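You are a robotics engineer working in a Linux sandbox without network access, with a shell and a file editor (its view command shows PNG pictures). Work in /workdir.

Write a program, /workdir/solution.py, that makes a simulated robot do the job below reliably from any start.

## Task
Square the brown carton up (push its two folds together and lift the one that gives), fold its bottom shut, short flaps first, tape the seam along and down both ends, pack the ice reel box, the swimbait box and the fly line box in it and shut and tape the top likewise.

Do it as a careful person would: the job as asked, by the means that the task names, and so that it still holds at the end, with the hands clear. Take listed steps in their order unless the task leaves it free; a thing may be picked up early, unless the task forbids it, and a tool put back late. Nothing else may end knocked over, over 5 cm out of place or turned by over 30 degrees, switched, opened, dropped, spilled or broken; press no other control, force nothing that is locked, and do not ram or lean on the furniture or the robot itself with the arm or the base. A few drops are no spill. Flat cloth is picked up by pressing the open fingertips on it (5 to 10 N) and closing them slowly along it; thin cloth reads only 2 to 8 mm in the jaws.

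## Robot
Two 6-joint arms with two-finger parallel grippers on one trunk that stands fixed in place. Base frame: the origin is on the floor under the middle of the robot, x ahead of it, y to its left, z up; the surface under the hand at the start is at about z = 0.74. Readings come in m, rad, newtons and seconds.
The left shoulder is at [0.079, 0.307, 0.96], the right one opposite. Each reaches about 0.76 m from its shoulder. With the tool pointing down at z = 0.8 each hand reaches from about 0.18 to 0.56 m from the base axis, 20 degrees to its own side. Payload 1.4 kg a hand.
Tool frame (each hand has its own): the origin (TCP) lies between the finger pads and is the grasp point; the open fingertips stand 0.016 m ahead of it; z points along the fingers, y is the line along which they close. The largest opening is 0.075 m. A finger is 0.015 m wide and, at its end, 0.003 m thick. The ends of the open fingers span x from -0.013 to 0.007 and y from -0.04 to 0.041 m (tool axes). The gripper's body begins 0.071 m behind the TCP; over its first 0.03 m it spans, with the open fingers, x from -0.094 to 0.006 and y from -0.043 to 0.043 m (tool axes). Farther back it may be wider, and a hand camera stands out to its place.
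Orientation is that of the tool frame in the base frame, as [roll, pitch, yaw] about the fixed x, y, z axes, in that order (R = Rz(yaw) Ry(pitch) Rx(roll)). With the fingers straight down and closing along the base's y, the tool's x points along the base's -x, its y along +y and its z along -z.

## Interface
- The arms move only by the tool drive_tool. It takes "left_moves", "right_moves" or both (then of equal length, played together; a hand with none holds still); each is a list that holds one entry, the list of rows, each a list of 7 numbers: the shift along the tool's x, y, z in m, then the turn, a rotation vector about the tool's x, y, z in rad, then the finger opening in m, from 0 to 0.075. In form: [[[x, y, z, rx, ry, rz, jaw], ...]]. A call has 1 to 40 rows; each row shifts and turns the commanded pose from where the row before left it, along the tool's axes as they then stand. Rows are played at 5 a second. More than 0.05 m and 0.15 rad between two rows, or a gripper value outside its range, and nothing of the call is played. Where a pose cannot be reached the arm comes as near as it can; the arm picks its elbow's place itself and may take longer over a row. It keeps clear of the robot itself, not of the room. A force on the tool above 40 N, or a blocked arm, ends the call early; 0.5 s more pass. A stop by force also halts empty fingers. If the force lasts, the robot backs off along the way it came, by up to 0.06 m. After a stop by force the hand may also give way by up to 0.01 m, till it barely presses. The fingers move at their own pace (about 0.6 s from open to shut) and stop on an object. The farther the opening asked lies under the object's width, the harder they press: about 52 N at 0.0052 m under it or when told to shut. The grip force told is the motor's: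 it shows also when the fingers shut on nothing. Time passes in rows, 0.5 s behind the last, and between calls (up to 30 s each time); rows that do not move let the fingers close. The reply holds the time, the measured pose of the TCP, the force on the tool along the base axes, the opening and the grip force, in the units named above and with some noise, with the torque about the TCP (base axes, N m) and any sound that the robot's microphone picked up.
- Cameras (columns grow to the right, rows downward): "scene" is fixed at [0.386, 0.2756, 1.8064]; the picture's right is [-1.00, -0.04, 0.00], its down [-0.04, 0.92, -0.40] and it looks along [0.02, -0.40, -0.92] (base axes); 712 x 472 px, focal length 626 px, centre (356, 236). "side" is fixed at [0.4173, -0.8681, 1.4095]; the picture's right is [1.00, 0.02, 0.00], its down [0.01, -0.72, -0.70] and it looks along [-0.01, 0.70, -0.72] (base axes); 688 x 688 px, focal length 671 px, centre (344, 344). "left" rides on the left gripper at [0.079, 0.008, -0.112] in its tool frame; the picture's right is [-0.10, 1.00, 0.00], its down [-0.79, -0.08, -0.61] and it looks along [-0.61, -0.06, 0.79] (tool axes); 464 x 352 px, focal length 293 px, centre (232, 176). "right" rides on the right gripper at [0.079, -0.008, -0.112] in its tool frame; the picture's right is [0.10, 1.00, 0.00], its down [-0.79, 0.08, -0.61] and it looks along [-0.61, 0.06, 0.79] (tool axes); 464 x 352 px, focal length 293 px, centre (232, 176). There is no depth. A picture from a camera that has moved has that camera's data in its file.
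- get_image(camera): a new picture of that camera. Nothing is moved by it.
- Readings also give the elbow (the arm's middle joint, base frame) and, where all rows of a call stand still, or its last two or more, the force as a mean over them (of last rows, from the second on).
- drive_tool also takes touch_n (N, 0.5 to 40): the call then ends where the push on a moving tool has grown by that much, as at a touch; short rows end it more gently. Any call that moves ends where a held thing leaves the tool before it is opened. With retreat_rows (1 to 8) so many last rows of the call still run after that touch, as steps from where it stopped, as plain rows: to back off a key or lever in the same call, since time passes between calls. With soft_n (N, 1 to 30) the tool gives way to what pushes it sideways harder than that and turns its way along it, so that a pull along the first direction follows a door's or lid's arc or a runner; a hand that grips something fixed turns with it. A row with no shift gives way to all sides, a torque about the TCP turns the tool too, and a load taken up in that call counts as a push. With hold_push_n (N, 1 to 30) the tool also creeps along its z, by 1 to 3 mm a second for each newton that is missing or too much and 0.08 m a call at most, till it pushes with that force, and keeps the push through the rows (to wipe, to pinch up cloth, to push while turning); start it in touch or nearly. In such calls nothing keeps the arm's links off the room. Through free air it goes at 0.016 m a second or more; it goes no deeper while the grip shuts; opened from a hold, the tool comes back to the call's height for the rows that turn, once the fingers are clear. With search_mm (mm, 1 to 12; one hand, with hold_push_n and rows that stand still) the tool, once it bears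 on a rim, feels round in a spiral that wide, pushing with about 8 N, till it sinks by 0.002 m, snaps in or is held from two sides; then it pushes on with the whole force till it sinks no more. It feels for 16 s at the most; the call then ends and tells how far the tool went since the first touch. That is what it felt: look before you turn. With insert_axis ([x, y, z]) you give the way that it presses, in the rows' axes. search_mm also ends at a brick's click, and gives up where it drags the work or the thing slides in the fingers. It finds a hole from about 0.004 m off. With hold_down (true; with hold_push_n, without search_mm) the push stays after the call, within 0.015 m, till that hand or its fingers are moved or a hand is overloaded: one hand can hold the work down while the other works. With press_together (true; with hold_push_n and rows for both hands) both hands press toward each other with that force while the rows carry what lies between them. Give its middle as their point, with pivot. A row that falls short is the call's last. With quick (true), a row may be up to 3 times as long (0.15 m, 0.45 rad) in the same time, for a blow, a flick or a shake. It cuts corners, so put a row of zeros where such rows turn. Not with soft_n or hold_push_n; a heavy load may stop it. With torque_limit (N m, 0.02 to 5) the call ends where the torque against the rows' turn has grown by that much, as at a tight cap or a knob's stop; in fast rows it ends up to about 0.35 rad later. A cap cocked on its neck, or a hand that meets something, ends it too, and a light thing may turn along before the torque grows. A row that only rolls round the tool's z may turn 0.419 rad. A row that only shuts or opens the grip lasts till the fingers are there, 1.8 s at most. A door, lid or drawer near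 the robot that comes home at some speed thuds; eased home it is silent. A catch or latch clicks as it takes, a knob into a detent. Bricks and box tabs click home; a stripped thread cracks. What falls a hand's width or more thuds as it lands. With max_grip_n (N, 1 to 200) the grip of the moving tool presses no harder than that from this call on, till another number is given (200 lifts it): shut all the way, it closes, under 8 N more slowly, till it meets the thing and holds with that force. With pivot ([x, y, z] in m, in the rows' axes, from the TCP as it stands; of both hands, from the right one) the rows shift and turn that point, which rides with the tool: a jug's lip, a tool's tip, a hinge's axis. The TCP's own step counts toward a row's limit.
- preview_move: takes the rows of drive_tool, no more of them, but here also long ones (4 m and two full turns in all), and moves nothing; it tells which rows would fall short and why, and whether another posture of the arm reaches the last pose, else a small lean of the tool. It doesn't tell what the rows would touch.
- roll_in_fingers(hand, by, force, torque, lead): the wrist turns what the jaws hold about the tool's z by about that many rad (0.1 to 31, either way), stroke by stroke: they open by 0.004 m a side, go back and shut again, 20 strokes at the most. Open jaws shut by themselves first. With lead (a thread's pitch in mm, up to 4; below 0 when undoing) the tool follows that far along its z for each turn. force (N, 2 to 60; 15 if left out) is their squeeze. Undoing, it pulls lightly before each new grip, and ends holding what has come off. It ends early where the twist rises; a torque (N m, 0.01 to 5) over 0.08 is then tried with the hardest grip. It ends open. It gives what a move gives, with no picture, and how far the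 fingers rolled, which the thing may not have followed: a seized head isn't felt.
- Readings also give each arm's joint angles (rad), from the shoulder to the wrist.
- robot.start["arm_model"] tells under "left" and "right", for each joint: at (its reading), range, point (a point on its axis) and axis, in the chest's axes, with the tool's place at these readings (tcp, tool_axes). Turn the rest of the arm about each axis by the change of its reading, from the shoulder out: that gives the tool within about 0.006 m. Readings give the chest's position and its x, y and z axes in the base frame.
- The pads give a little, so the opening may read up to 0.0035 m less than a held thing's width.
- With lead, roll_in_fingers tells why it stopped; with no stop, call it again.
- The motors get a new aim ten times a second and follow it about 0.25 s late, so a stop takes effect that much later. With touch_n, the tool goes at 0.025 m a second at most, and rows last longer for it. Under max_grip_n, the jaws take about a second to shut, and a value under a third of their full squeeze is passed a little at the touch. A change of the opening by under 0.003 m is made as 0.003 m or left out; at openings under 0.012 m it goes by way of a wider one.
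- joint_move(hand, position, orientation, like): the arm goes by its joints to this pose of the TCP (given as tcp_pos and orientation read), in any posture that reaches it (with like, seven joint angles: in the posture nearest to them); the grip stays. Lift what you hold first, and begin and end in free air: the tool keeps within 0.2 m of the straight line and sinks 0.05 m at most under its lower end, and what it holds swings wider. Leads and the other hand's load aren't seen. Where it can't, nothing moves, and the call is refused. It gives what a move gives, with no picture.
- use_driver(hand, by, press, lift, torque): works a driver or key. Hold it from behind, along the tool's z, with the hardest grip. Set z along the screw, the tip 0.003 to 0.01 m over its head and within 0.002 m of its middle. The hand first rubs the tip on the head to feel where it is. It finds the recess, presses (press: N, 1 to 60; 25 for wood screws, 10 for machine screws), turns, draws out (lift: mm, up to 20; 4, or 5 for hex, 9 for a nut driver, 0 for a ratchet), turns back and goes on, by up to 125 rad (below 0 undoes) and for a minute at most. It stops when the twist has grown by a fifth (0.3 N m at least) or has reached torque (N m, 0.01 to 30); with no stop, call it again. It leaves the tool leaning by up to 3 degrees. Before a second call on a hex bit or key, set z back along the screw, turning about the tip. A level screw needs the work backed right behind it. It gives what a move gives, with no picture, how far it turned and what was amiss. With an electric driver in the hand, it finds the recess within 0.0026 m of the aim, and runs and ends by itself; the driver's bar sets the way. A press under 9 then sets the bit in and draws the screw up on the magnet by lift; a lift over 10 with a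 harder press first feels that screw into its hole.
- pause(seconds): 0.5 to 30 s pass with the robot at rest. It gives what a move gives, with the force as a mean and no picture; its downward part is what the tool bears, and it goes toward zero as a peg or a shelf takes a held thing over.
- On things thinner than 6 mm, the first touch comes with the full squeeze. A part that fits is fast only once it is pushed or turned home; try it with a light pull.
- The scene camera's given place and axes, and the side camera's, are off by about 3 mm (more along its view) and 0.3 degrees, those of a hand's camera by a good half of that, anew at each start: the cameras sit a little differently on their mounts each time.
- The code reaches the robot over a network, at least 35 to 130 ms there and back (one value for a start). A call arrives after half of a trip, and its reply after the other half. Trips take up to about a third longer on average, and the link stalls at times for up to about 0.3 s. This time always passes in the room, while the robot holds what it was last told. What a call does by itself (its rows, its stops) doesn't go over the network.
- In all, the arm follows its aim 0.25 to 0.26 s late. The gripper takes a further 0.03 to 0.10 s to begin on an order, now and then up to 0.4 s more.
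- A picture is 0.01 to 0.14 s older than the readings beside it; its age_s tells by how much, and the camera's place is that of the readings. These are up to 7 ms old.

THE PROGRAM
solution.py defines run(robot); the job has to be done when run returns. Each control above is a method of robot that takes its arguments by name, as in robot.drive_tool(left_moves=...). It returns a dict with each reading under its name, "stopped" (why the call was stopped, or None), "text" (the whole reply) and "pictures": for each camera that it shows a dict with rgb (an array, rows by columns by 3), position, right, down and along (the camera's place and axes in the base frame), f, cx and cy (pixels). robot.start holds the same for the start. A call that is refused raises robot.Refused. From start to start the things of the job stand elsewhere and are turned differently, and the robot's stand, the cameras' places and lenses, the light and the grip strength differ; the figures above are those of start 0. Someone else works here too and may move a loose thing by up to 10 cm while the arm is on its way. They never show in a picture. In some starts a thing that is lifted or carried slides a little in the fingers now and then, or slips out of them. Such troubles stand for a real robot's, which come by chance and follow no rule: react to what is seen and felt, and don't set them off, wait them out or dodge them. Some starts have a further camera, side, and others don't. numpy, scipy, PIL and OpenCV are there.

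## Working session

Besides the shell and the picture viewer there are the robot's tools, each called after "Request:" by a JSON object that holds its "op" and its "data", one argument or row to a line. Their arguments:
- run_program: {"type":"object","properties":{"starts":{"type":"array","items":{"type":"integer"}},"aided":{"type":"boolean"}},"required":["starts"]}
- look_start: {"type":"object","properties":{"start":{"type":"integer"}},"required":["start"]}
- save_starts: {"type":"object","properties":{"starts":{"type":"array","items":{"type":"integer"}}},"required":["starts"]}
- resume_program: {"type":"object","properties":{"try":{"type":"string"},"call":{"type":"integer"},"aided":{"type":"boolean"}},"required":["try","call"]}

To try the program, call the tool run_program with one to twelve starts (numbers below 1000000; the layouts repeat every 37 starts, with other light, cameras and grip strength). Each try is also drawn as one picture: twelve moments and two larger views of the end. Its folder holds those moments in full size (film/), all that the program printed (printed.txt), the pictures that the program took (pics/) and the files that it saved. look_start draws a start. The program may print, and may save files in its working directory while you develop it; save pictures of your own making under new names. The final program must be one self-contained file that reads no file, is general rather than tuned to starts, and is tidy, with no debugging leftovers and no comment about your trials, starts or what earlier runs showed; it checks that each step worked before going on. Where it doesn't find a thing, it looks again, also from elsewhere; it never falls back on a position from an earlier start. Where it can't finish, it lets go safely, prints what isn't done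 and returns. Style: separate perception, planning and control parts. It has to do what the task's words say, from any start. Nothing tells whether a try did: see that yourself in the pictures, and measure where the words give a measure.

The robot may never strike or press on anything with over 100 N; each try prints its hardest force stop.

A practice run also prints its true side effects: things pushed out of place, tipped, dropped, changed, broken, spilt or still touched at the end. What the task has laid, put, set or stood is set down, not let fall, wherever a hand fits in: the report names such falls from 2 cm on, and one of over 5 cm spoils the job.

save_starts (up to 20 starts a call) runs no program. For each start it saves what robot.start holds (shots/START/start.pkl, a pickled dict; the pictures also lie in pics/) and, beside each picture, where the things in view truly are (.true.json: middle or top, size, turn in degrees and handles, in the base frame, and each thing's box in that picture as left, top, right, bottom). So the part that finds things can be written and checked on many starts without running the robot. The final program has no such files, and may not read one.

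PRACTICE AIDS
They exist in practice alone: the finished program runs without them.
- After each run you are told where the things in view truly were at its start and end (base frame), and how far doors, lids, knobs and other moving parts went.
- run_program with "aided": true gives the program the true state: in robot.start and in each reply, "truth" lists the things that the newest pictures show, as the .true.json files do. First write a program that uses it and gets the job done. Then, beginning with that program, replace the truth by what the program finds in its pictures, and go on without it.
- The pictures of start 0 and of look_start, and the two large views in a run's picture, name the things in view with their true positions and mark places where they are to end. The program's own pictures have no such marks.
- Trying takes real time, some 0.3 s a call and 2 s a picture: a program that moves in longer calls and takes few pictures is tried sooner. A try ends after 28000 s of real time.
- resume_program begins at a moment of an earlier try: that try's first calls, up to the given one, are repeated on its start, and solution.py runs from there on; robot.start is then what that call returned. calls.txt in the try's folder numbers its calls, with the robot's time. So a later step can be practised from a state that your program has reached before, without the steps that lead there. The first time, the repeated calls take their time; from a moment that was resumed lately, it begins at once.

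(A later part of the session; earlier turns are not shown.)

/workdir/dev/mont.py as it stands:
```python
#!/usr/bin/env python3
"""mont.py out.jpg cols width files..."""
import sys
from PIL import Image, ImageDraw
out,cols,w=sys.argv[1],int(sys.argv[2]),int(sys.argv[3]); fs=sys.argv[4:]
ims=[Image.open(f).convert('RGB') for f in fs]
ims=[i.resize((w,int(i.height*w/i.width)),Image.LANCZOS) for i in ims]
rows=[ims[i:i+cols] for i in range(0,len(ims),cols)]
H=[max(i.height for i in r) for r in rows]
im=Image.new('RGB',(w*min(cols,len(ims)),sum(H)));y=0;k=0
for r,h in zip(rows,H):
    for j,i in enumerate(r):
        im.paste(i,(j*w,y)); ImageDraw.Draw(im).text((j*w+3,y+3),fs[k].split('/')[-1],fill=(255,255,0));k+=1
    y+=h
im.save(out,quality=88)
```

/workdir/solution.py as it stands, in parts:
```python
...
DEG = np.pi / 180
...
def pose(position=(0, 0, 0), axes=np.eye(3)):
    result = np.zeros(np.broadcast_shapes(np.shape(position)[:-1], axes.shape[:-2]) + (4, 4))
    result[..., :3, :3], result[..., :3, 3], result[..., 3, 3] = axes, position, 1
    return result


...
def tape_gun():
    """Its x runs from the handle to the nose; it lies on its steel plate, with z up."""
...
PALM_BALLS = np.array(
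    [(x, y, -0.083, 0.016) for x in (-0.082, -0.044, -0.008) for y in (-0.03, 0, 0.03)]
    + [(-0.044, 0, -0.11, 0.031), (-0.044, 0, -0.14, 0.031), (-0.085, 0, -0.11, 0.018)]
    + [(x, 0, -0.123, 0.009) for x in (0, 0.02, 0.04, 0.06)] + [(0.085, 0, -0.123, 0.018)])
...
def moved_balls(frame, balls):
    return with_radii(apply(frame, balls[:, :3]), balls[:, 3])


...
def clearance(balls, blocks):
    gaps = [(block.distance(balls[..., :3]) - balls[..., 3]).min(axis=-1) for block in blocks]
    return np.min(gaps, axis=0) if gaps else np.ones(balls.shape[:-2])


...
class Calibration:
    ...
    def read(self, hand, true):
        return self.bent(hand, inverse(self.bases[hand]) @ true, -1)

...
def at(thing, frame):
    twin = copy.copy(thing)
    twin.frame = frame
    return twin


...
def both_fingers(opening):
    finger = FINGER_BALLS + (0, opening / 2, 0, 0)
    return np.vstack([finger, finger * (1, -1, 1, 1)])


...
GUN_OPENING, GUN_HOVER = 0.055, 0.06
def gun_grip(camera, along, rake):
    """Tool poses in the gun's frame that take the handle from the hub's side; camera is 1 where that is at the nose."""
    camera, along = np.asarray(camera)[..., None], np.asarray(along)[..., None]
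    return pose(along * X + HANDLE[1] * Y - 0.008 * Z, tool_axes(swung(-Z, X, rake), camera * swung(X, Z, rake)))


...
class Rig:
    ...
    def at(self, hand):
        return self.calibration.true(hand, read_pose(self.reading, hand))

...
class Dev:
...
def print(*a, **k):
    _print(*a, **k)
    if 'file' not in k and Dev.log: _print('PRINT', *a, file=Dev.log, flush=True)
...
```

```bash
cd /workdir; sed -n '255,285p' runs/098_start90/log.txt | cut -c1-270 | grep -v "   fit"; echo ...; sed -n '436,512p' runs/098_start90/log.txt | cut -c1-210
```

```text
[210 437s] fold:2964 | r[ 0.409 -0.219  1.008] e[-1. -1.  1.] 0.3d F[-2.  0. -0.] g0 | l[ 0.511 -0.09   0.912] e[-2. -3.  3.] 0.5d F[-2.  1. -0.] g0 w87 b 90 89 46 44 t 0 -0 2 1 @0.496,-0.130,0.866 y143 t90
[213 444s] look_on_flaps:2581>travel | r[ 0.418 -0.306  1.084] e[-1. -1. -2.] 0.5d F[ 0. -1. -0.] g0 
[215 447s] look_on_flaps:2581>travel | l[ 0.322 -0.044  1.032] e[-1. -4. -0.] 0.7d F[ 1. -2.  1.] g0 
[217 447s] LOC brown carton (0.445,-0.189,0.867,-37) ['ri', 'le', 'sc'] err[-2.6 -0.3  1. ] -0.3d lean-2.4 up[90. 92. 47. 45.]  w87 b 90 89 46 44 t 0 -0 2 1 @0.496,-0.130,0.866 y143 t90
[217 447s] FLAPS (0.445,-0.189,0.867,-37) err[-2.5 -0.2  1. ] -0.4d lean-2.4 up[90. 92. 47. 45.]  w87 b 90 89 46 44 t 0 -0 2 1 @0.496,-0.130,0.866 y143 t90
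[218 449s] pause (0.5,) w87 b 90 89 46 44 t 0 -0 2 1 @0.496,-0.130,0.866 y143 t90
[218 449s] ===== 7 taping the bottom real=553
[219 455s] approach:2724>travel | r[ 0.526 -0.57   0.821] e[-1.  1.  0.] 0.3d F[-2.  2. -1.] g55 
[221 455s] LOC tape gun (0.566,-0.546,0.769,11) ['sc', 'ri'] err[ 2.3 -0.2  0. ] +0.6d tilt0 
[222 457s]    ! ['stopped in row 5 (right hand): the force on the tool passed its limit at 40 N (the readings are from after the stop); the commanded pose is now the measured one']
PRINT trying again: stopped in row 5 (right hand): the force on the tool passed its limit at 40 N (the readings are from after the stop); the commanded pose is now the measured one
[223 458s] withdraw:2435 | l[ 0.322 -0.044  1.032] e[ 0.  0. -0.] 0.0d F[ 0.  1. -0.] g0 | r[ 0.526 -0.57   0.772] e[-0. -0. -0.] 0.0d F[ 0. -0.  2.] g55 w87 b 90 89 46 44 t 0 -0 2 1? @0.496,-0.130,0.866 y143 t90
[224 460s] withdraw:2444 | r[ 0.511 -0.573  0.856] e[ 0.  1. -5.] 0.4d F[-0.  0. -0.] g55 w87 b 90 89 46 44 t 0 -0 2 1? @0.496,-0.130,0.866 y143 t90
[225 463s] clear_hands:2703>travel | l[0.268 0.44  0.961] e[ 2. -1.  1.] 0.3d F[ 0.  0. -0.] g0 
[226 466s] clear_hands:2703>travel | r[ 0.269 -0.439  0.96 ] e[ 3.  2. -0.] 0.3d F[1. 0. 0.] g55 
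[227 466s] LOC brown carton (0.445,-0.186,0.867,-36) ['sc'] err[-5.8  5.6  1. ] +0.5d lean0.0 up[90. 92. 46. 45.]  w87 b 90 89 46 44 t 0 -0 2? 1 @0.496,-0.130,0.866 y143 t90
[230 471s] look_on_flaps:2581>travel | r[ 0.419 -0.304  1.083] e[-0. -0. -3.] 0.5d F[-1.  2. -0.] g55 
[232 474s] look_on_flaps:2581>travel | l[0.295 0.016 0.952] e[ 3. -0. -4.] 0.8d F[-1.  0.  1.] g0 
[233 475s] look_on_flaps:2581>travel | l[0.292 0.017 0.956] e[-0.  1.  0.] 0.4d F[ 1.  0. -0.] g0 
[235 475s] LOC brown carton (0.445,-0.189,0.867,-37) ['ri', 'le', 'sc'] err[-4.6  2.4  1. ] +0.3d lean-0.1 up[90. 92. 47. 45.]  w87 b 90 89 46 44 t 0 -0 2 1 @0.496,-0.130,0.866 y143 t90
[235 475s] FLAPS (0.446,-0.189,0.867,-37) err[-4.6  2.3  1. ] +0.3d lean-0.2 up[90. 92. 47. 45.]  w87 b 90 89 46 44 t 0 -0 2 1 @0.496,-0.130,0.866 y143 t90
...
[365 732s]    MOVED ice reel box [0.452, 0.085, 0.775] -54.0 -> [0.453, 0.087, 0.766] -55.0 3
[365 732s] fingers left 63.8mm 0.0N
[366 736s] put_in:3121 | l[0.44  0.069 0.974] e[-1. -1. -1.] 0.3d F[-2.  2. -2.] g64 w87 b 90 90 90 90 t -0 -0 1 -1 @0.485,0.123,0.792 y-54 t90
[368 737s] pause (0.5,) w87 b 90 90 90 90 t -0 -0 1 -1 @0.485,0.123,0.792 y-54 t90
[368 737s] ===== 10 packing the fly line box real=909
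[369 748s] approach:2724>travel | l[0.619 0.224 0.817] e[ 3. -1.  2.] 0.6d F[-2. -0.  0.] g0 
[371 748s]    fit fly line box 8 52 0.15
[371 748s]    find fly line box 48 55 0.87 2
[371 748s] LOC fly line box (0.588,0.318,0.757,75) ['sc', 'le'] err[-6.2 -1.9  0.5] -0.7d tilt0 
PRINT trying again: the fly line box is not where it was
[372 749s] withdraw:2435 | l[0.622 0.222 0.818] e[ 3. -2.  1.] 0.3d F[-3.  1. -0.] g0 | r[ 0.27  -0.442  0.961] e[ 1. -0.  0.] 0.4d F[ 2. -1.  0.] g30 w87 b 90 90 90 90 t -0 -0 1 -1 @0.485,0.123,0.792 y-54 t90
[373 752s] clear_hands:2703>travel | l[0.265 0.441 0.959] e[-1. -0. -2.] 0.5d F[1. 1. 0.] g0 
[374 752s]    fit brown carton 151 159 0.95
[374 752s] LOC brown carton (0.425,0.076,0.792,-54) ['sc'] err[ 0.7 -0.2  0.3] +0.2d lean2.1 up[-0. -0.  0. -0.]  w87? b 90 90? 90 90? t -0 -0? 1 -1 @0.485,0.123,0.792 y-54 t90
[374 752s]    fit tape gun 49 58 0.84
[374 752s] LOC tape gun (0.524,-0.546,0.769,34) ['sc'] err[ 5.3  3.8 -0. ] +1.3d tilt0 
[374 752s]    fit fly line box 0 0 0.00
[374 752s] LOC fly line box (0.588,0.318,0.757,75) ['sc'] err[-6.2 -1.9  0.5] -0.7d tilt0 
[374 752s]    fit swimbait box 0 0 0.00
[374 752s] LOC swimbait box (0.556,0.377,0.755,167) ['sc'] err[  3.7   4.4 -24. ] +2.9d tilt24 
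[375 761s] approach:2724>travel | l[0.602 0.394 0.821] e[-1. -5.  4.] 0.4d F[ 0. -0.  1.] g0 
[376 762s] approach:2724>travel | l[0.601 0.4   0.814] e[-2.  1. -3.] 0.6d F[ 1. -0. -0.] g0 
[378 762s]    fit fly line box 24 55 0.44
[378 762s]    find fly line box 25 51 0.49 2
[378 762s]    find fly line box 26 46 0.57 2
[378 762s] LOC fly line box (0.555,0.299,0.757,155) ['sc', 'le'] err[-39.1 -21.1   0.5] +78.7d tilt0 
PRINT trying again: the fly line box is not where it was
[379 763s] withdraw:2435 | l[0.602 0.4   0.813] e[ 1.  0. -0.] 0.1d F[-0. -1.  1.] g0 | r[ 0.271 -0.441  0.961] e[ 1.  0. -0.] 0.1d F[-0.  1. -1.] g30 w87 b 90 90 90 90 t -0 -0 1 -1 @0.485,0.123,0.792 y-54 t90
[380 766s] clear_hands:2703>travel | l[0.267 0.446 0.955] e[ 1.  5. -5.] 1.1d F[-0.  0. -1.] g0 
[381 767s] clear_hands:2703>travel | l[0.268 0.442 0.961] e[1. 1. 0.] 0.3d F[-0.  0. -0.] g0 
[382 767s]    fit brown carton 150 159 0.94
[382 767s] LOC brown carton (0.425,0.076,0.792,-54) ['sc'] err[ 0.7 -0.2  0.3] +0.3d lean2.1 up[-0. -0.  0. -0.]  w87? b 90 90? 90 90? t -0 -0? 1 -1 @0.485,0.123,0.792 y-54 t90
[384 767s]    fit brown carton 151 159 0.95
[384 767s]    fit brown carton 151 159 0.95
[385 771s] look_on_flaps:2581>travel | r[ 0.502 -0.067  0.997] e[-2. -1.  1.] 1.2d F[-1.  1.  0.] g30 
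[387 774s] look_on_flaps:2581>travel | l[0.313 0.245 0.866] e[ 2. -0.  4.] 0.3d F[0. 1. 1.] g0 
[388 775s] look_on_flaps:2581>travel | l[0.311 0.244 0.861] e[ 0. -1. -0.] 0.2d F[0. 1. 0.] g0 
[390 775s]    fit brown carton 341 411 0.83
[390 775s]    fit brown carton 341 411 0.83
[390 775s] LOC brown carton (0.424,0.076,0.792,-55) ['ri', 'le', 'sc'] err[-0.2 -0.2  0.3] -0.4d lean2.3 up[ 0. -0.  2. -2.]  w87 b 90 90 90 90 t -0 -0 1 -1 @0.485,0.123,0.792 y-54 t90
[390 775s] FLAPS (0.424,0.076,0.792,-55) err[-0.2 -0.2  0.3] -0.4d lean2.3 up[ 0. -0.  2. -2.]  w87 b 90 90 90 90 t -0 -0 1 -1 @0.485,0.123,0.792 y-54 t90
[390 775s]    fit tape gun 49 58 0.84
[390 775s] LOC tape gun (0.524,-0.546,0.769,34) ['sc'] err[ 5.3  3.9 -0. ] +1.4d tilt0 (stale)
[390 775s]    fit fly line box 0 0 0.00
[390 775s] LOC fly line box (0.555,0.299,0.757,155) ['sc'] err[-39.1 -21.1   0.5] +78.7d tilt0 
[390 775s]    fit swimbait box 0 0 0.00
[390 775s] LOC swimbait box (0.556,0.377,0.755,167) ['sc'] err[  3.7   4.4 -24. ] +2.9d tilt24 
[391 783s] approach:2724>travel | l[0.466 0.147 0.953] e[1. 3. 4.] 0.7d F[ 1. -0.  0.] g30 
[392 784s] approach:2724>travel | l[0.466 0.143 0.948] e[ 1. -1. -1.] 0.3d F[-1.  0. -0.] g30 
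[394 784s]    fit brown carton 260 286 0.91
[394 784s] LOC brown carton (0.425,0.076,0.792,-56) ['sc', 'le'] err[ 1.1 -1.2  0.3] -1.3d lean2.5 up[-0.  0.  1.  1.]  w87 b 90 90 90 90 t -0 -0 1 -1 @0.485,0.123,0.792 y-54 t90
[395 787s] clasp:2860 | l[0.476 0.127 0.892] e[-2. -4.  0.] 0.6d F[-0.  0.  1.] g30 w87 b 90 90 90 90 t -0 -0 1 -1 @0.485,0.123,0.792 y-54 t90
[396 788s] fingers left 2.7mm 55.6N
[397 791s]    MOVED ice reel box [0.451, 0.086, 0.766] -55.0 -> [0.442, 0.143, 0.766] -54.0 3
[397 791s] pinch_carry:2873 | l[0.468 0.187 0.892] e[ 2. -4. -2.] 0.5d F[ 1. -0. -0.] g3 f1:ftf-3 w87 b 90 90 90 90 t -0 -0 1 -1 @0.475,0.179,0.792 y-54 t90
[398 792s] pinch_carry:2874 | l[0.468 0.187 0.891] e[ 1. -4. -0.] 0.5d F[ 2. -2.  4.] g3 f1:ftf-3 w87 b 90 90 90 90 t -0 -0 1 -1 @0.475,0.179,0.792 y-54 t90
[399 793s] fingers left 29.6mm 0.0N
[400 794s] pinch_carry:2879 | l[0.455 0.199 0.945] e[-1. -5. -4.] 0.1d F[ 1. -1. -1.] g30 w87 b 90 90 90 90 t -0 -0 1 -1 @0.475,0.179,0.792 y-54 t90
[401 794s]    fit brown carton 110 117 0.94
[401 794s]    fit brown carton 110 117 0.94
[402 798s] inspect:2558>travel | l[0.286 0.214 0.966] e[ 2. -4. -2.] 0.8d F[1. 0. 0.] g30 
[403 799s] inspect:2558>travel | l[0.283 0.218 0.967] e[-1.  0. -0.] 0.4d F[-0. -0. -0.] g30 
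[405 799s]    fit brown carton 249 277 0.90
[405 799s]    fit brown carton 249 277 0.90
[405 799s]    fit brown carton 249 277 0.90
[405 799s] LOC brown carton (0.415,0.132,0.792,-54) ['le', 'sc'] err[0.4 0.5 0.3] -0.1d lean2.3 up[-1. -1.  1. -2.]  w87 b 90 90 90 90 t -0 -0 1 -1 @0.475,0.179,0.792 y-54 t90
[406 803s] approach:2724>travel | l[0.57  0.292 0.819] e[-4.  2. -3.] 0.8d F[-1.  0.  0.] g75 
[407 804s] approach:2724>travel | l[0.573 0.291 0.822] e[-1.  1. -0.] 0.2d F[-1. -0. -1.] g75 
[409 804s]    fit fly line box 31 62 0.50
[409 804s]    find fly line box 32 62 0.52 2
[409 804s]    find fly line box 32 61 0.52 2
[409 804s] LOC fly line box (0.563,0.310,0.757,161) ['sc', 'le'] err[-30.7  -9.6   0.5] +85.5d tilt0 
PRINT trying again: the fly line box is not where it was
[410 806s] withdraw:2435 | l[0.572 0.292 0.821] e[-0.  1. -1.] 0.1d F[-2.  0. -0.] g75 | r[ 0.501 -0.067  0.997] e[-1. -0.  0.] 0.2d F[-2.  1. -0.] g30 w87 b 90 90 90 90 t -0 -0 1 -1 @0.475,0.179,0.792 y-54 t90
[411 808s] clear_hands:2703>travel | l[0.27  0.448 0.959] e[ 3.  7. -1.] 0.8d F[2. 0. 1.] g75 
[412 810s] clear_hands:2703>travel | l[0.266 0.441 0.961] e[-0. -1.  1.] 0.2d F[0. 1. 1.] g75 
[413 813s] clear_hands:2703>travel | r[ 0.267 -0.443  0.962] e[ 1. -2.  2.] 0.7d F[1. 0. 0.] g30 
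```

View /workdir/runs/098_start90/film.png

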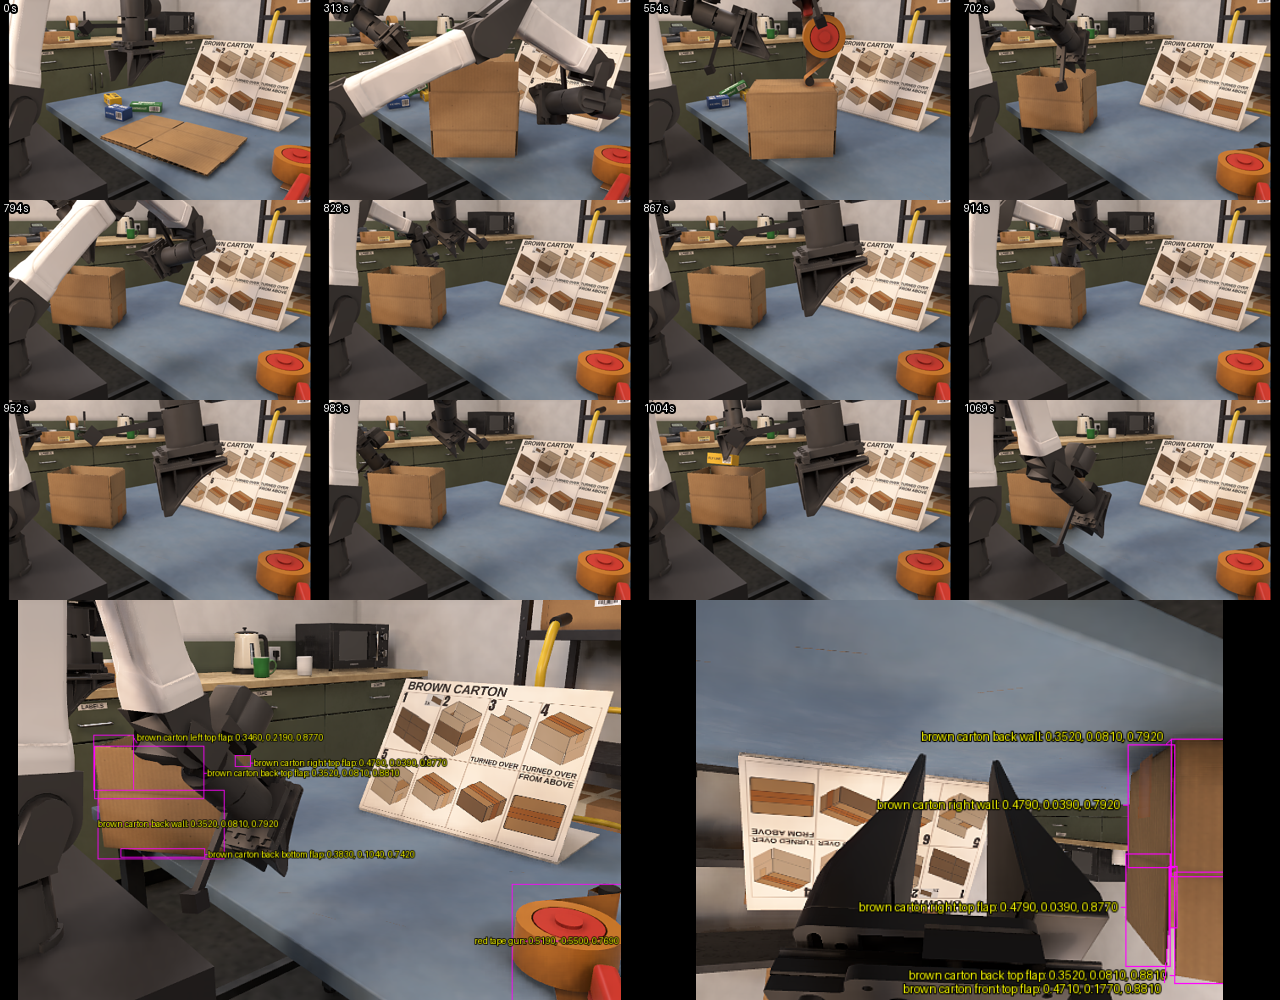

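```bash
cd /workdir; sed -n '33,75p' runs/098_start90/log.txt | cut -c1-170; cd runs/098_start57/pics; python3 /workdir/dev/mont.py /workdir/v/a.jpg 3 460 $(ls *scene.png | tail -1) $(ls *right.png | tail -5)
```

```text
[33 72s]    fit tape gun 48 51 0.94
[33 72s] LOC tape gun (0.569,-0.546,0.769,10) ['sc'] err[ 4.7 -0.5  0. ] +0.2d tilt0 
[33 72s]    fit ice reel box 20 30 0.67
[33 72s]    find ice reel box 20 30 0.67 1
[33 72s]    find ice reel box 20 30 0.67 1
[33 72s] LOC ice reel box (0.498,0.074,0.760,106) ['sc'] err[-0.1 -0.8  0. ] -1.3d tilt0 
[33 72s]    fit fly line box 12 16 0.75
[33 72s] LOC fly line box (0.572,0.238,0.757,75) ['sc'] err[ 0.7 -2.2  0.5] -0.6d tilt0 
[33 72s]    fit swimbait box 11 22 0.50
[33 72s] LOC swimbait box (0.625,0.071,0.755,134) ['sc'] err[ 0.7 -2.3  0. ] +1.2d tilt0 
[34 79s] approach:2724>travel | l[0.496 0.08  0.828] e[-1.  1.  1.] 0.4d F[-2.  1. -0.] g75 
[36 79s]    fit ice reel box 100 109 0.92
[36 79s] LOC ice reel box (0.496,0.074,0.760,106) ['sc', 'le'] err[-2. -1.  0.] -0.6d tilt0 
[37 81s] take:2740 | l[0.495 0.08  0.776] e[1. 1. 4.] 0.2d F[-0.  0.  0.] g75 w2 b 0 -0 0 0 t 0 -0? 0 0 @0.499,-0.126,0.742 y-78 t0
[38 84s] fingers left 55.9mm 10.0N
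[39 85s] take:2746 | l[0.494 0.081 0.794] e[-0.  2. -3.] 0.4d F[-1.  0. -3.] g56 held[0. 1. 4.] w2 b 0 -0 0 0 t 0 -0? 0 0 @0.499,-0.126,0.742 y-78 t0
[40 89s] set_down:2758>travel | l[0.436 0.301 0.796] e[ 2. -1. -1.] 0.8d F[ 1. -0. -2.] g56 held[ 0. -0.  4.] 
[41 90s] set_down:2759 | l[0.436 0.302 0.775] e[1. 0. 4.] 0.3d F[-0.  1.  7.] g56 H0:table+2 held[-1. -1.  3.] w2 b 0 -0 0 0 t 0 -0 0 0? @0.499,-0.126,0.742 y-78 t0
[42 92s] fingers left 74.9mm 0.1N
[43 93s] set_down:2763 | l[0.433 0.301 0.825] e[-2. -1. -3.] 0.3d F[ 1. -0. -1.] g75 w2 b 0 -0 0 0 t 0 -0 0 0? @0.499,-0.126,0.742 y-78 t0
[45 93s]    fit ice reel box 96 106 0.91
[45 93s] LOC ice reel box (0.443,0.299,0.760,165) ['sc', 'le'] err[ 0.7 -0.4  0. ] -0.6d tilt0 
[46 95s]    MOVED fly line box [0.571, 0.24, 0.757] -104.0 -> [0.592, 0.315, 0.757] -103.0 0
[46 95s] approach:2724>travel | l[0.618 0.08  0.812] e[ 2.  1. -2.] 0.3d F[ 0. -0.  1.] g75 
[48 95s]    fit swimbait box 38 85 0.45
[48 95s]    find swimbait box 38 85 0.45 2
[48 95s]    find swimbait box 38 85 0.45 2
[48 95s] LOC swimbait box (0.625,0.072,0.755,133) ['sc', 'le'] err[ 1.2 -1.2  0. ] +0.1d tilt0 
[49 98s] take:2740 | l[0.619 0.079 0.76 ] e[ 2. -1.  2.] 0.4d F[-4.  2.  0.] g75 w2 b 0 -0 0 0 t 0 -0 0 0 @0.499,-0.126,0.742 y-78 t0
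[50 101s] fingers left 44.1mm 10.8N
[51 102s] take:2746 | l[0.617 0.08  0.781] e[-0.  0. -2.] 0.7d F[ 3. -2. -1.] g44 held[ 2.  1. -1.] w2 b 0 -0 0 0 t 0 -0 0 0 @0.499,-0.126,0.742 y-78 t0
[52 106s]    MOVED fly line box [0.592, 0.315, 0.757] -103.0 -> [0.587, 0.32, 0.762] -103.0 10
[52 106s] set_down:2758>travel | l[0.535 0.376 0.787] e[ 7. -2.  3.] 1.7d F[-0. -1.  2.] g44 held[ 0. -2. -1.] 
[53 107s]    MOVED fly line box [0.587, 0.32, 0.762] -103.0 -> [0.594, 0.32, 0.757] -104.0 0
[53 107s] set_down:2759 | l[0.542 0.377 0.77 ] e[14. -1. 12.] 3.7d F[-3.  0. 11.] g44 H1:fly-20 held[ -6.  -1. -10.] w2 b 0 -0 0 0 t 0? -0 0? 0? @0.499,-0.126,0.742 y-78 
[54 109s] fingers left 74.9mm 0.1N
[55 110s] set_down:2763 | l[0.529 0.378 0.812] e[-0. -0. -2.] 0.4d F[ 0. -0. -1.] g75 w2 b 0 -0 0 0 t 0? -0 0? 0? @0.499,-0.126,0.742 y-78 t0
[57 110s]    fit swimbait box 40 79 0.51
[57 110s]    find swimbait box 40 79 0.51 2
[57 110s]    find swimbait box 40 79 0.51 2
[57 110s] LOC swimbait box (0.556,0.377,0.755,167) ['sc', 'le'] err[  3.7   4.4 -24. ] +2.9d tilt24 
[58 112s] pause (0.5,) w2 b 0 -0 0 0 t 0? -0 0? 0? @0.499,-0.126,0.742 y-78 t0
[58 112s] ===== 2 laying the carton straight real=171
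```

View /workdir/v/a.jpg

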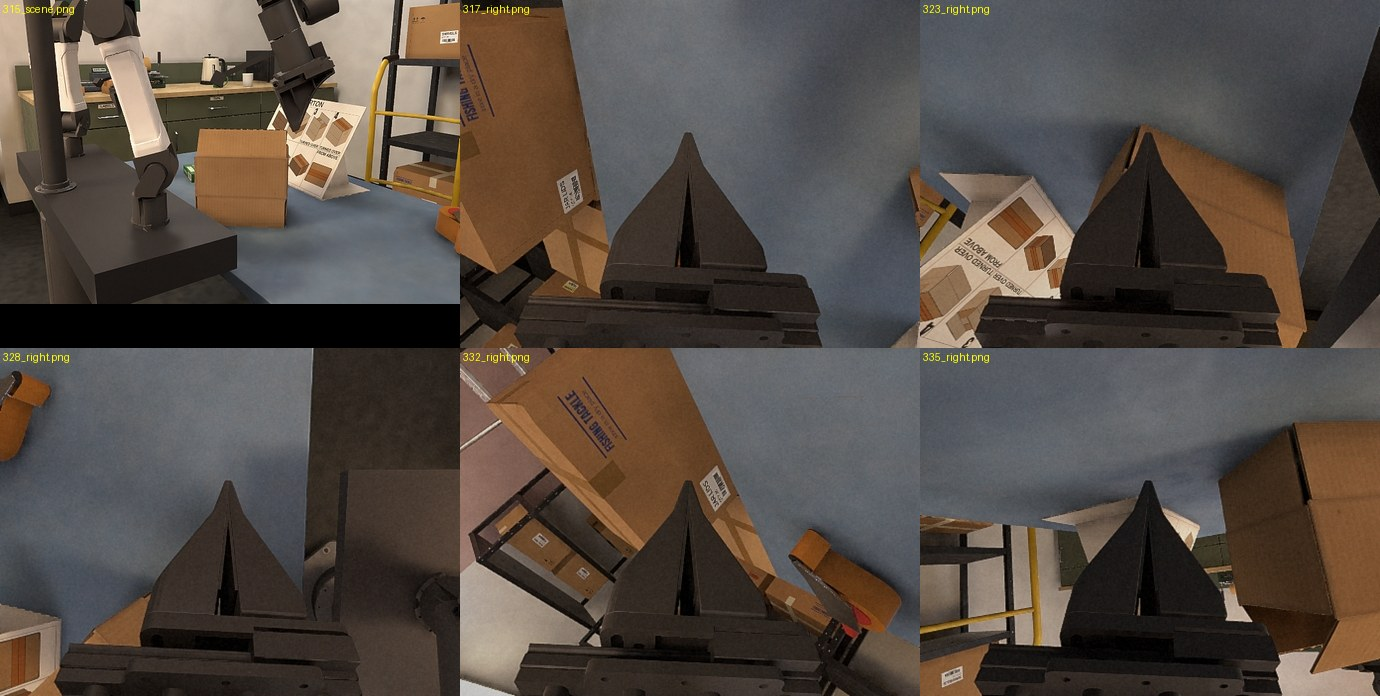

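```bash
cd /workdir; cat src/42_plan_looks.py src/46_plan_items.py
```

```text
# ----------------------------------------------------------------------------------------------
# Planning: where to look from, and where to wait
# ----------------------------------------------------------------------------------------------

@functools.cache
def postures(hand):
    """Many roomy postures of an arm over the table, as joint angles and tool poses."""
    random = np.random.default_rng(0)
    joints = random.uniform(JOINT_LOW + 0.2, JOINT_HIGH - 0.2, (200000, 6))
    joints[:, 0] = SIDE[hand] * random.uniform(-1.3, 0.7, len(joints))
    tools = arm_forward(hand, joints)[0]
    x, _, z = tools[:, :3, 3].T
    keep = (x > 0.2) & (z > 0.8) & (z < 1.15) & (tools[:, 2, 2] < 0.2)
    keep &= np.abs(arm_posture(hand, tools)[0] - joints).max(axis=-1) < 0.01
    joints, tools = joints[keep], tools[keep]
    keep = own_room(arm_balls(hand, tools, OPEN)) > 0.04
    return joints[keep], tools[keep]


def stride(first, second):
    """How far apart two postures are, by the joint that takes longest."""
    return np.abs((first - second) * (1, 1, 1, 0.6, 0.5, 0.4)).max(axis=-1)


def plan_look(scene, hand, mount, now, other_arm, points, unlike=(), facing=None, distance=0.33):
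    """A tool pose from which the hand's camera sees the points: near to the present one and unlike earlier ones.

    Where the points lie on a face, facing is its normal.
    """
    joints, tools = postures(hand)
    cameras = tools @ mount
    across, down, depth = np.moveaxis(apply(inverse(cameras), points), -1, 0)
    seen = (depth > 0.14) & (np.abs(across) < 0.7 * depth) & (down > -0.54 * depth) & (down < 0.2 * depth)
    score = seen.mean(axis=1) - 2 * np.abs(depth.mean(axis=1) - distance)
    score -= 0.15 * stride(joints, arm_posture(hand, now)[0])
    if len(unlike):
        earlier = arm_posture(hand, np.array(unlike))[0]
        score += 0.5 * np.minimum(np.linalg.norm(joints[:, None] - earlier, axis=-1).min(axis=1), 1.6)
    if facing is not None:
        score += 1.5 * np.minimum(unit(cameras[:, :3, 3] - points.mean(axis=0)) @ facing, 0.75)
    order = np.argsort(-score)[:1500]
    balls = arm_balls(hand, tools[order], OPEN)
    order = order[(clearance(balls, scene.blocks() + [TABLE_BLOCK]) > 0.04) & (apart(balls, other_arm) > 0.25)][:80]
    if not len(order):
        raise NoWay("the arms find no way to take a look")
    hidden = [np.any([block.hides(eye, points) for block in TRUNK + scene.blocks()
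                      if block.distance(points).max() > 0.005], axis=0).mean() for eye in cameras[order, :3, 3]]
    return tools[order[np.argmax(score[order] - hidden)]]


def plan_rest(hand, eyes):
    """A pose to wait in, drawn back to the side, that hides little of the work from these fixed cameras."""
    yaw, out, height = grid(SIDE[hand] * np.arange(0.2, 1.3, 0.2), vec(0.2, 0.25), vec(0.96, 1.04, 1.12))
    outward = swung(X, Y, yaw)
    tools = pose(ARM_BASE[hand] * (1, 1, 0) + out[:, None] * outward + height[:, None] * Z,
                 tool_axes(swung(-Z, outward, 3 * (height - 0.9)), -outward))
    balls = arm_balls(hand, tools, OPEN)[:, PALM.start:]
    score = np.minimum(reach_margin(hand, tools), 0.3) + 5 * np.minimum(own_room(arm_balls(hand, tools, OPEN)), 0.04)
    points = np.column_stack(grid(np.linspace(0.25, 0.55, 5), np.linspace(-0.35, 0.15, 7), (0.76, 0.9)))
    for eye in eyes:
        rays, toward = unit(points - eye), balls[..., :3] - eye
        misses = np.sqrt(dot(toward, toward)[..., None] - np.maximum(toward @ rays.T, 0) ** 2) - balls[..., 3:]
        score -= (misses.min(axis=1) < 0).mean(axis=1) + (np.linalg.norm(toward, axis=-1).min(axis=1) < 0.2)
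    return tools[np.argmax(score - 0.05 * np.abs(np.abs(yaw) - 0.6))]


def plan_withdrawal(scene, hand, tool, opening, other_arm, load=None):
    """A short straight way out from wherever a hand has stopped."""
    back = -tool[:3, 2]
    home = unit((ARM_BASE[hand] + 0.2 * X - tool[:3, 3]) * (1, 1, 0))
    ways = unit(np.array([back, back + Z, Z + 0.01 * back, Z + home, back + home + Z, back + home, Z - home]))
    ends = shifted(tool, np.vstack([length * ways for length in (0.09, 0.06, 0.03)]))
    blocks = [block for thing in scene.things.values() for block in thing.blocks()] + TRUNK + [TABLE_BLOCK]
    rooms = [np.minimum(clearance(balls, blocks), spacing(balls, other_arm) - 0.03)
             for balls in (arm_balls(hand, shifted(tool, share * (ends[:, :3, 3] - tool[:3, 3])), opening, load)
                           for share in (0.25, 0.5, 1))]
    score = np.minimum(rooms, 0.05).sum(axis=0) + np.minimum(reach_margin(hand, ends) - LEAST, 0)
    return ends[np.argmax(score)]


# ----------------------------------------------------------------------------------------------
# Planning: picking boxes up, setting them aside and packing them
# ----------------------------------------------------------------------------------------------

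HOVER, HOOK_DEPTH = 0.055, 0.013
FLOOR, SNUG = -0.045, 0.07
BOX_HANDY, GUN_HANDY = vec(0.38, 0.26, TABLE), vec(0.4, -0.48, TABLE)
# The ends of the carton stay free, so that the short flaps can be creased deep into it.
PACKING = {"ice reel box": upright(0.031 * Y, 0), "fly line box": upright(-0.032 * Y, 0), "swimbait box": upright(0 * Y, SHUT)}


def width_in(box, grip):
    return 2 * np.abs(grip[:3, 1]) @ box.solids[0].half


def box_grips(box):
    """Tool poses in a box's frame that take it by two upright faces, and how much speaks against each."""
    half, up = box.solids[0].half, np.rint(box.frame[2, :3])
    tilt, camera, along = grid(np.arange(-60, 61, 5) * DEG, vec(-1, 1), vec(-0.6, -0.3, 0, 0.3, 0.6))
    grips, costs = [], []
    for closing in np.eye(3):
        if closing @ up == 0 and closing @ half < 0.03:
            length = cross(up, closing)
            axes = tool_axes(swung(-up, length, tilt), camera[:, None] * swung(length, up, tilt))
            spots = along[:, None] * length * half + (np.abs(up) @ half - 0.023) * up
            grips.append(placed(TIP, axes, spots))
            costs.append(0.12 * np.abs(along) + 0.03 * np.abs(tilt))
    return np.concatenate(grips), np.concatenate(costs)


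def picks(scene, name, hand):
    """The grips with which a hand can take a box where it lies, and their worth."""
    box = scene.things[name]
    grips, costs = box_grips(box)
    tools = box.frame @ grips
    score = worth(hand, [tools, shifted(tools, HOVER * Z)], OPEN, scene.blocks(name), slack=0.004)
    balls = arm_balls(hand, tools, OPEN)
    room = np.minimum(clearance(balls[:, PALM], [TABLE_BLOCK] + box.blocks()), clearance(balls, [scene.carton.hull()]) - 0.005)
    score = np.minimum(score, PER_METRE * room)
    keep = (score > LEAST) & (clearance(balls, [TABLE_BLOCK]) > 0.002)
    return grips[keep], score[keep], costs[keep]


def parking_spots(scene, name, keep_free, count=72):
    """Poses for a box in easy reach of the left hand, away from other things and from some blocks."""
    box = scene.things[name]
    frames = scattered(box.frame, spots_in((0.24, 0.62), (0.1, 0.45), 0.025), np.arange(0, 360, 30) * DEG)
    rim = apply(frames, box.solids[0].rim(0, 0.03))
    points = with_radii(rim, np.zeros(rim.shape[1]))
    room = np.min([clearance(points, scene.blocks(name)) - 0.03, clearance(points, keep_free),
                   scene.inland(rim).min(axis=1) - 0.015], axis=0)
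    reach = np.linalg.norm(frames[:, :2, 3] - ARM_BASE["left"][:2], axis=1)
    score = 2 * np.minimum(room, 0.02) - np.maximum(np.abs(reach - 0.33) - 0.07, 0) - 0.15 * gap(frames, box.frame)[0]
    order = np.argsort(-score)
    return frames[order[room[order] > min(0, max(room.max() - 0.005, -0.01))][:count]]


def plan_transfer(scene, name, goals):
    """A hand, its grip on a box and one of the goals, for a move across the table."""
    plans = []
    for hand in HANDS:
        grips, first, costs = picks(scene, name, hand)
        for rank, goal in enumerate(goals if len(grips) else ()):
            tools = goal @ grips
            score = worth(hand, [tools, shifted(tools, HOVER * Z)], OPEN, scene.blocks(name), score=first)
            rating = np.where(score > LEAST, 1 + np.minimum(score, 0.25) - costs - 0.0005 * rank, 0)
            plans.append((rating.max(), hand, grips[rating.argmax()], goal))
    return plans[best(vec(0, *[plan[0] for plan in plans]), "move the " + name) - 1][1:]


def slide_gains(scene, name, ways):
    """How much it helps to slide a thing by each of these shifts, in view of what it would run into."""
    thing = scene.things[name]
    rim = np.vstack([block.rim(0, 0.03) for block in thing.solids])
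    swept = np.concatenate([apply(shifted(thing.frame, share * ways), rim) for share in (0.3, 0.6, 1)], axis=1)
    room = np.minimum(clearance(with_radii(swept, np.zeros(swept.shape[1])), scene.blocks(name) + TRUNK),
                      scene.inland(swept).min(axis=1))
    middles = thing.frame[:2, 3] + ways[:, :2]
    return 10 * np.minimum(room, 0.015) - np.linalg.norm(middles - (GUN_HANDY if name == GUN else BOX_HANDY)[:2], axis=1)


def plan_hook(scene, name):
    """A stroke in which slanting fingers reach over the far edge of a box and draw it nearer; and the box's shift."""
    box, blocks, leanings = scene.things[name], scene.blocks(name) + [TABLE_BLOCK], attitudes(range(20, 61, 10), 20)
    faces = np.vstack([np.eye(3), -np.eye(3)])
    face, length = grid(np.flatnonzero(np.abs(faces @ box.frame[2, :3]) < 0.5), vec(0.04, 0.07, 0.11))
    normals = faces[face] @ box.frame[:3, :3].T
    gains = slide_gains(scene, name, -(length[:, None] + 0.01) * normals)

    def hook(choice):
        hand, k = choice
        edge = apply(box.frame, (faces[face[k]] + np.rint(box.frame[2, :3])) * box.solids[0].half) - HOOK_DEPTH * Z
        pick, behind = grid(np.flatnonzero((leanings[:, :, 2] @ normals[k] > 0.2) & (leanings[:, 2, 0] < 0.25)),
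                            vec(0.02, 0.03, 0.04))
        first = placed(TIP, leanings[pick], edge + behind[:, None] * normals[k])
        last = placed(TIP, leanings[pick], edge - (length[k] - 0.015) * normals[k])
        tools = np.array([shifted(first, 0.04 * Z), first, last, shifted(last, 0.01 * normals[k] + 0.04 * Z)])
        score = worth(hand, tools, 0, blocks, score=PER_METRE * clearance(arm_balls(hand, first, 0), box.blocks()))
        rating = np.minimum(score, 0.2) - 0.1 * np.abs(leanings[pick, :, 2] @ cross(Z, normals[k])) - behind
        chosen = best(np.where(score > LEAST, 1 + rating, 0), "reach behind the " + name)
        return rating[chosen] + 4 * gains[k], Stroke(hand, tools[:, chosen]), -length[k] * normals[k]

    staying = slide_gains(scene, name, np.zeros((1, 3)))[0]
    return best_plan(hook, itertools.product(HANDS, some(np.flatnonzero(gains > staying + 0.01), f"to draw the {name} to")))[1:]


def plan_pull(scene, name):
    """A stroke that draws a thing from beyond a good grip's reach toward where it is handy; and the thing's shift.

    Where the fingers cannot get behind the thing, they press on its top.
    """
    if name in ITEMS:
        with contextlib.suppress(NoWay):
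            return plan_hook(scene, name)
    top = scene.things[name].blocks()[-1].frame[:3, 3] * (1, 1, 2) - TABLE * Z
    length, turn = grid(vec(0.05, 0.08, 0.12), np.arange(0, 360, 15) * DEG)
    ways, axes = length[:, None] * swung(X, Y, turn), attitudes(range(0, 61, 10), 20)
    gains, blocks = slide_gains(scene, name, ways), scene.blocks(name) + [TABLE_BLOCK]

    def pull(choice):
        hand, k = choice
        spots = top - (0.012 * unit(ways[k]) if name in ITEMS else 0) + np.linspace(0, 1, 4)[:, None] * ways[k]
        score = worth(hand, [placed(TIP, axes, spot) for spot in (spots[0] + 0.03 * Z, spots[0], spots[-1])], 0, blocks)
        score -= 0.5 * np.maximum(np.abs(axes[:, 2, 0]) - 0.45, 0)
        stroke = pressed_along(hand, axes[best(score, "reach the " + name)], spots, 10 if name == GUN else 4)
        return min(score.max(), 0.2) + 4 * gains[k], stroke, ways[k]

    return best_plan(pull, itertools.product(HANDS, np.argsort(-gains)[:6]))[1:]


def backed(board, depth):
    """A board made thicker on its outer face, so that it cannot pass between the balls that stand for a hand."""
    return Block(board.frame @ pose(depth / 2 * Z), 2 * board.half + depth * Z)


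def packing_ways(carton, box, level):
    """Ways for a box from over the carton down to its place, by moment and candidate, and how much speaks against each.

    The hand fills the carton nearly from end to end, so the box may lean, dip and shift a little to suit it.
    """
    spot = PACKING[box.name]
    lean, half_turn, dip, shift = grid(np.sign(spot[1, 3]) * vec(8, 12, 16)[:3 if spot[1, 3] else 1] * DEG, vec(0, np.pi),
                                       np.linspace(-10, 10, 9) * DEG, np.linspace(-0.008, 0.008, 5))
    up = np.rint(box.frame[2, :3])
    length = Y if up[0] else X
    axes = (rot(lean[:, None] * X) @ spot[:3, :3] @ rot(dip[:, None] * Y) @ rot(half_turn[:, None] * Z)
            @ np.array([length, cross(up, length), up]))
    heights = level - (axes[:, 2] @ box.corners().T).min(axis=1)
    goals = pose(apply(spot, shift[:, None] * X) + heights[:, None] * Z, axes)
    over = (crease(Y)[2] + FLAP + 0.015 - level) * Z - 0.5 * spot[1, 3] * Y
    ways = np.array([shifted(goals, rise) for rise in (over, over / 2 + 0.0275 * Z, 0.055 * Z, 0.025 * Z, 0 * Z)])
    return carton.frame @ ways, 0.1 * np.abs(lean) + 0.25 * np.abs(dip) + 2 * np.abs(shift)


def plan_packing(scene, name, level, held=None):
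    """The worth, the hand, its grip on a box, and the box's way down to a level in the carton.

    Held is the hand and the grip, if the box has been taken already.
    """
    carton, box, plans = scene.carton, scene.things[name], []
    blocks = scene.blocks(CARTON, *ITEMS) + [backed(board, 0.02) for board in carton.blocks()]
    ways, against = packing_ways(carton, box, level)
    for hand in held[:1] if held else HANDS:
        grips, first, costs = (held[1][None], vec(AMPLE), vec(0)) if held else picks(scene, name, hand)
        way, grip = np.nonzero(np.abs((ways[-1, :, None] @ grips)[..., 2, 0]) < 0.25)
        if len(way):
            tools = ways[::-1, way] @ grips[grip]
            score = worth(hand, tools, width_in(box, grips[0]) + 0.006, blocks, slack=0.005 if held else 0.001)
            rating = 2 * np.minimum(score, 0.2) + 0.2 * np.minimum(first[grip], 0.2) - 0.2 * costs[grip] - against[way]
            k = np.argmax(rating + (score > (LEAST if held else SNUG)))
            plans.append((score[k] * (held is not None or score[k] > SNUG), hand, grips[grip[k]], ways[:, way[k]]))
    return plans[best(vec(0, *[plan[0] for plan in plans]), "pack the " + name) - 1]


def packing_stands(scene, name, level):
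    """Poses on the table from which a box can be packed, for one that cannot be from where it lies."""
    box = scene.things[name]
    spots = (spot for spot in parking_spots(scene, name, [scene.carton.hull()], 240)[::5]
             if planned_worth(plan_packing, scene.having(at(box, spot)), name, level))
    return list(itertools.islice(spots, 8))
```

```bash
cd /workdir; cat > /tmp/g1.py <<'E'
exec(open('/workdir/solution.py').read()); Dev.log=open('/dev/null','w')
gun=at(tape_gun(),pose())
for cam in (-1,1):
  for along in (-0.045,-0.05,-0.055,-0.06,-0.075):
    rk=np.arange(-40,41,10)*DEG
    g=gun_grip(cam+0*rk,along+0*rk,rk)
    hand=np.vstack([both_fingers(GUN_OPENING),PALM_BALLS])
    print(cam,along,(1000*clearance(moved_balls(g,hand),gun.solids)).round())
E
python3 /tmp/g1.py; grep -n "gun_grip(" src/48*; grep -h "take_gun" runs/098*/log.txt runs/092*/log.txt | grep " g55" | sed 's/.*\(e\[[^]]*\]\).*\(F\[[^]]*\]\) g55\(.*\) w.*/\1 \2 \3/' | awk '{print}' | grep "gun" | head -40; grep -h "take_gun" runs/098*/log.txt runs/092*/log.txt | grep -c " g55"
```

```text
-1 -0.045 [-39. -26. -26. -15.  -6.   0.   5.  10.  14.]
-1 -0.05 [-35. -26. -26. -15.  -6.   2.  10.  14.  14.]
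-1 -0.055 [-38. -29. -25. -15.  -6.   2.  12.  14.  14.]
-1 -0.06 [-39. -33. -20. -15.  -6.   4.  14.  14.  14.]
-1 -0.075 [-41. -33. -20.  -2.   6.  14.  14.  14.  14.]
1 -0.045 [-15.   9.  14.  14.  14.  14.  10.  -8.  -8.]
1 -0.05 [-15.   9.  14.  14.  14.  14.  10.  -5.  -5.]
1 -0.055 [-15.   9.  14.  14.  14.  14.  11.  -0.  -5.]
1 -0.06 [-15.   9.  14.  14.  14.  14.  13.   4.  -5.]
1 -0.075 [-15.   9.  14.  14.  14.  14.  14.  10.  -2.]
85:        grips = gun_grip(np.ones(3), np.full(3, -0.045), vec(0, 10, 20) * DEG) if grips is None else grips
e[0. 2. 0.] F[-1. -0.  1.]  f5:gun2+3
e[-1. -0.  2.] F[-1.  1.  0.]  f5:gun2+2
e[-1.  3.  1.] F[-0.  0.  1.]  f5:gun2+2
e[-0. -0.  4.] F[-1.  0.  4.]  f5:gun2+2
e[-0.  0.  2.] F[-1. -0.  1.]  f5:gun2+1
73
```

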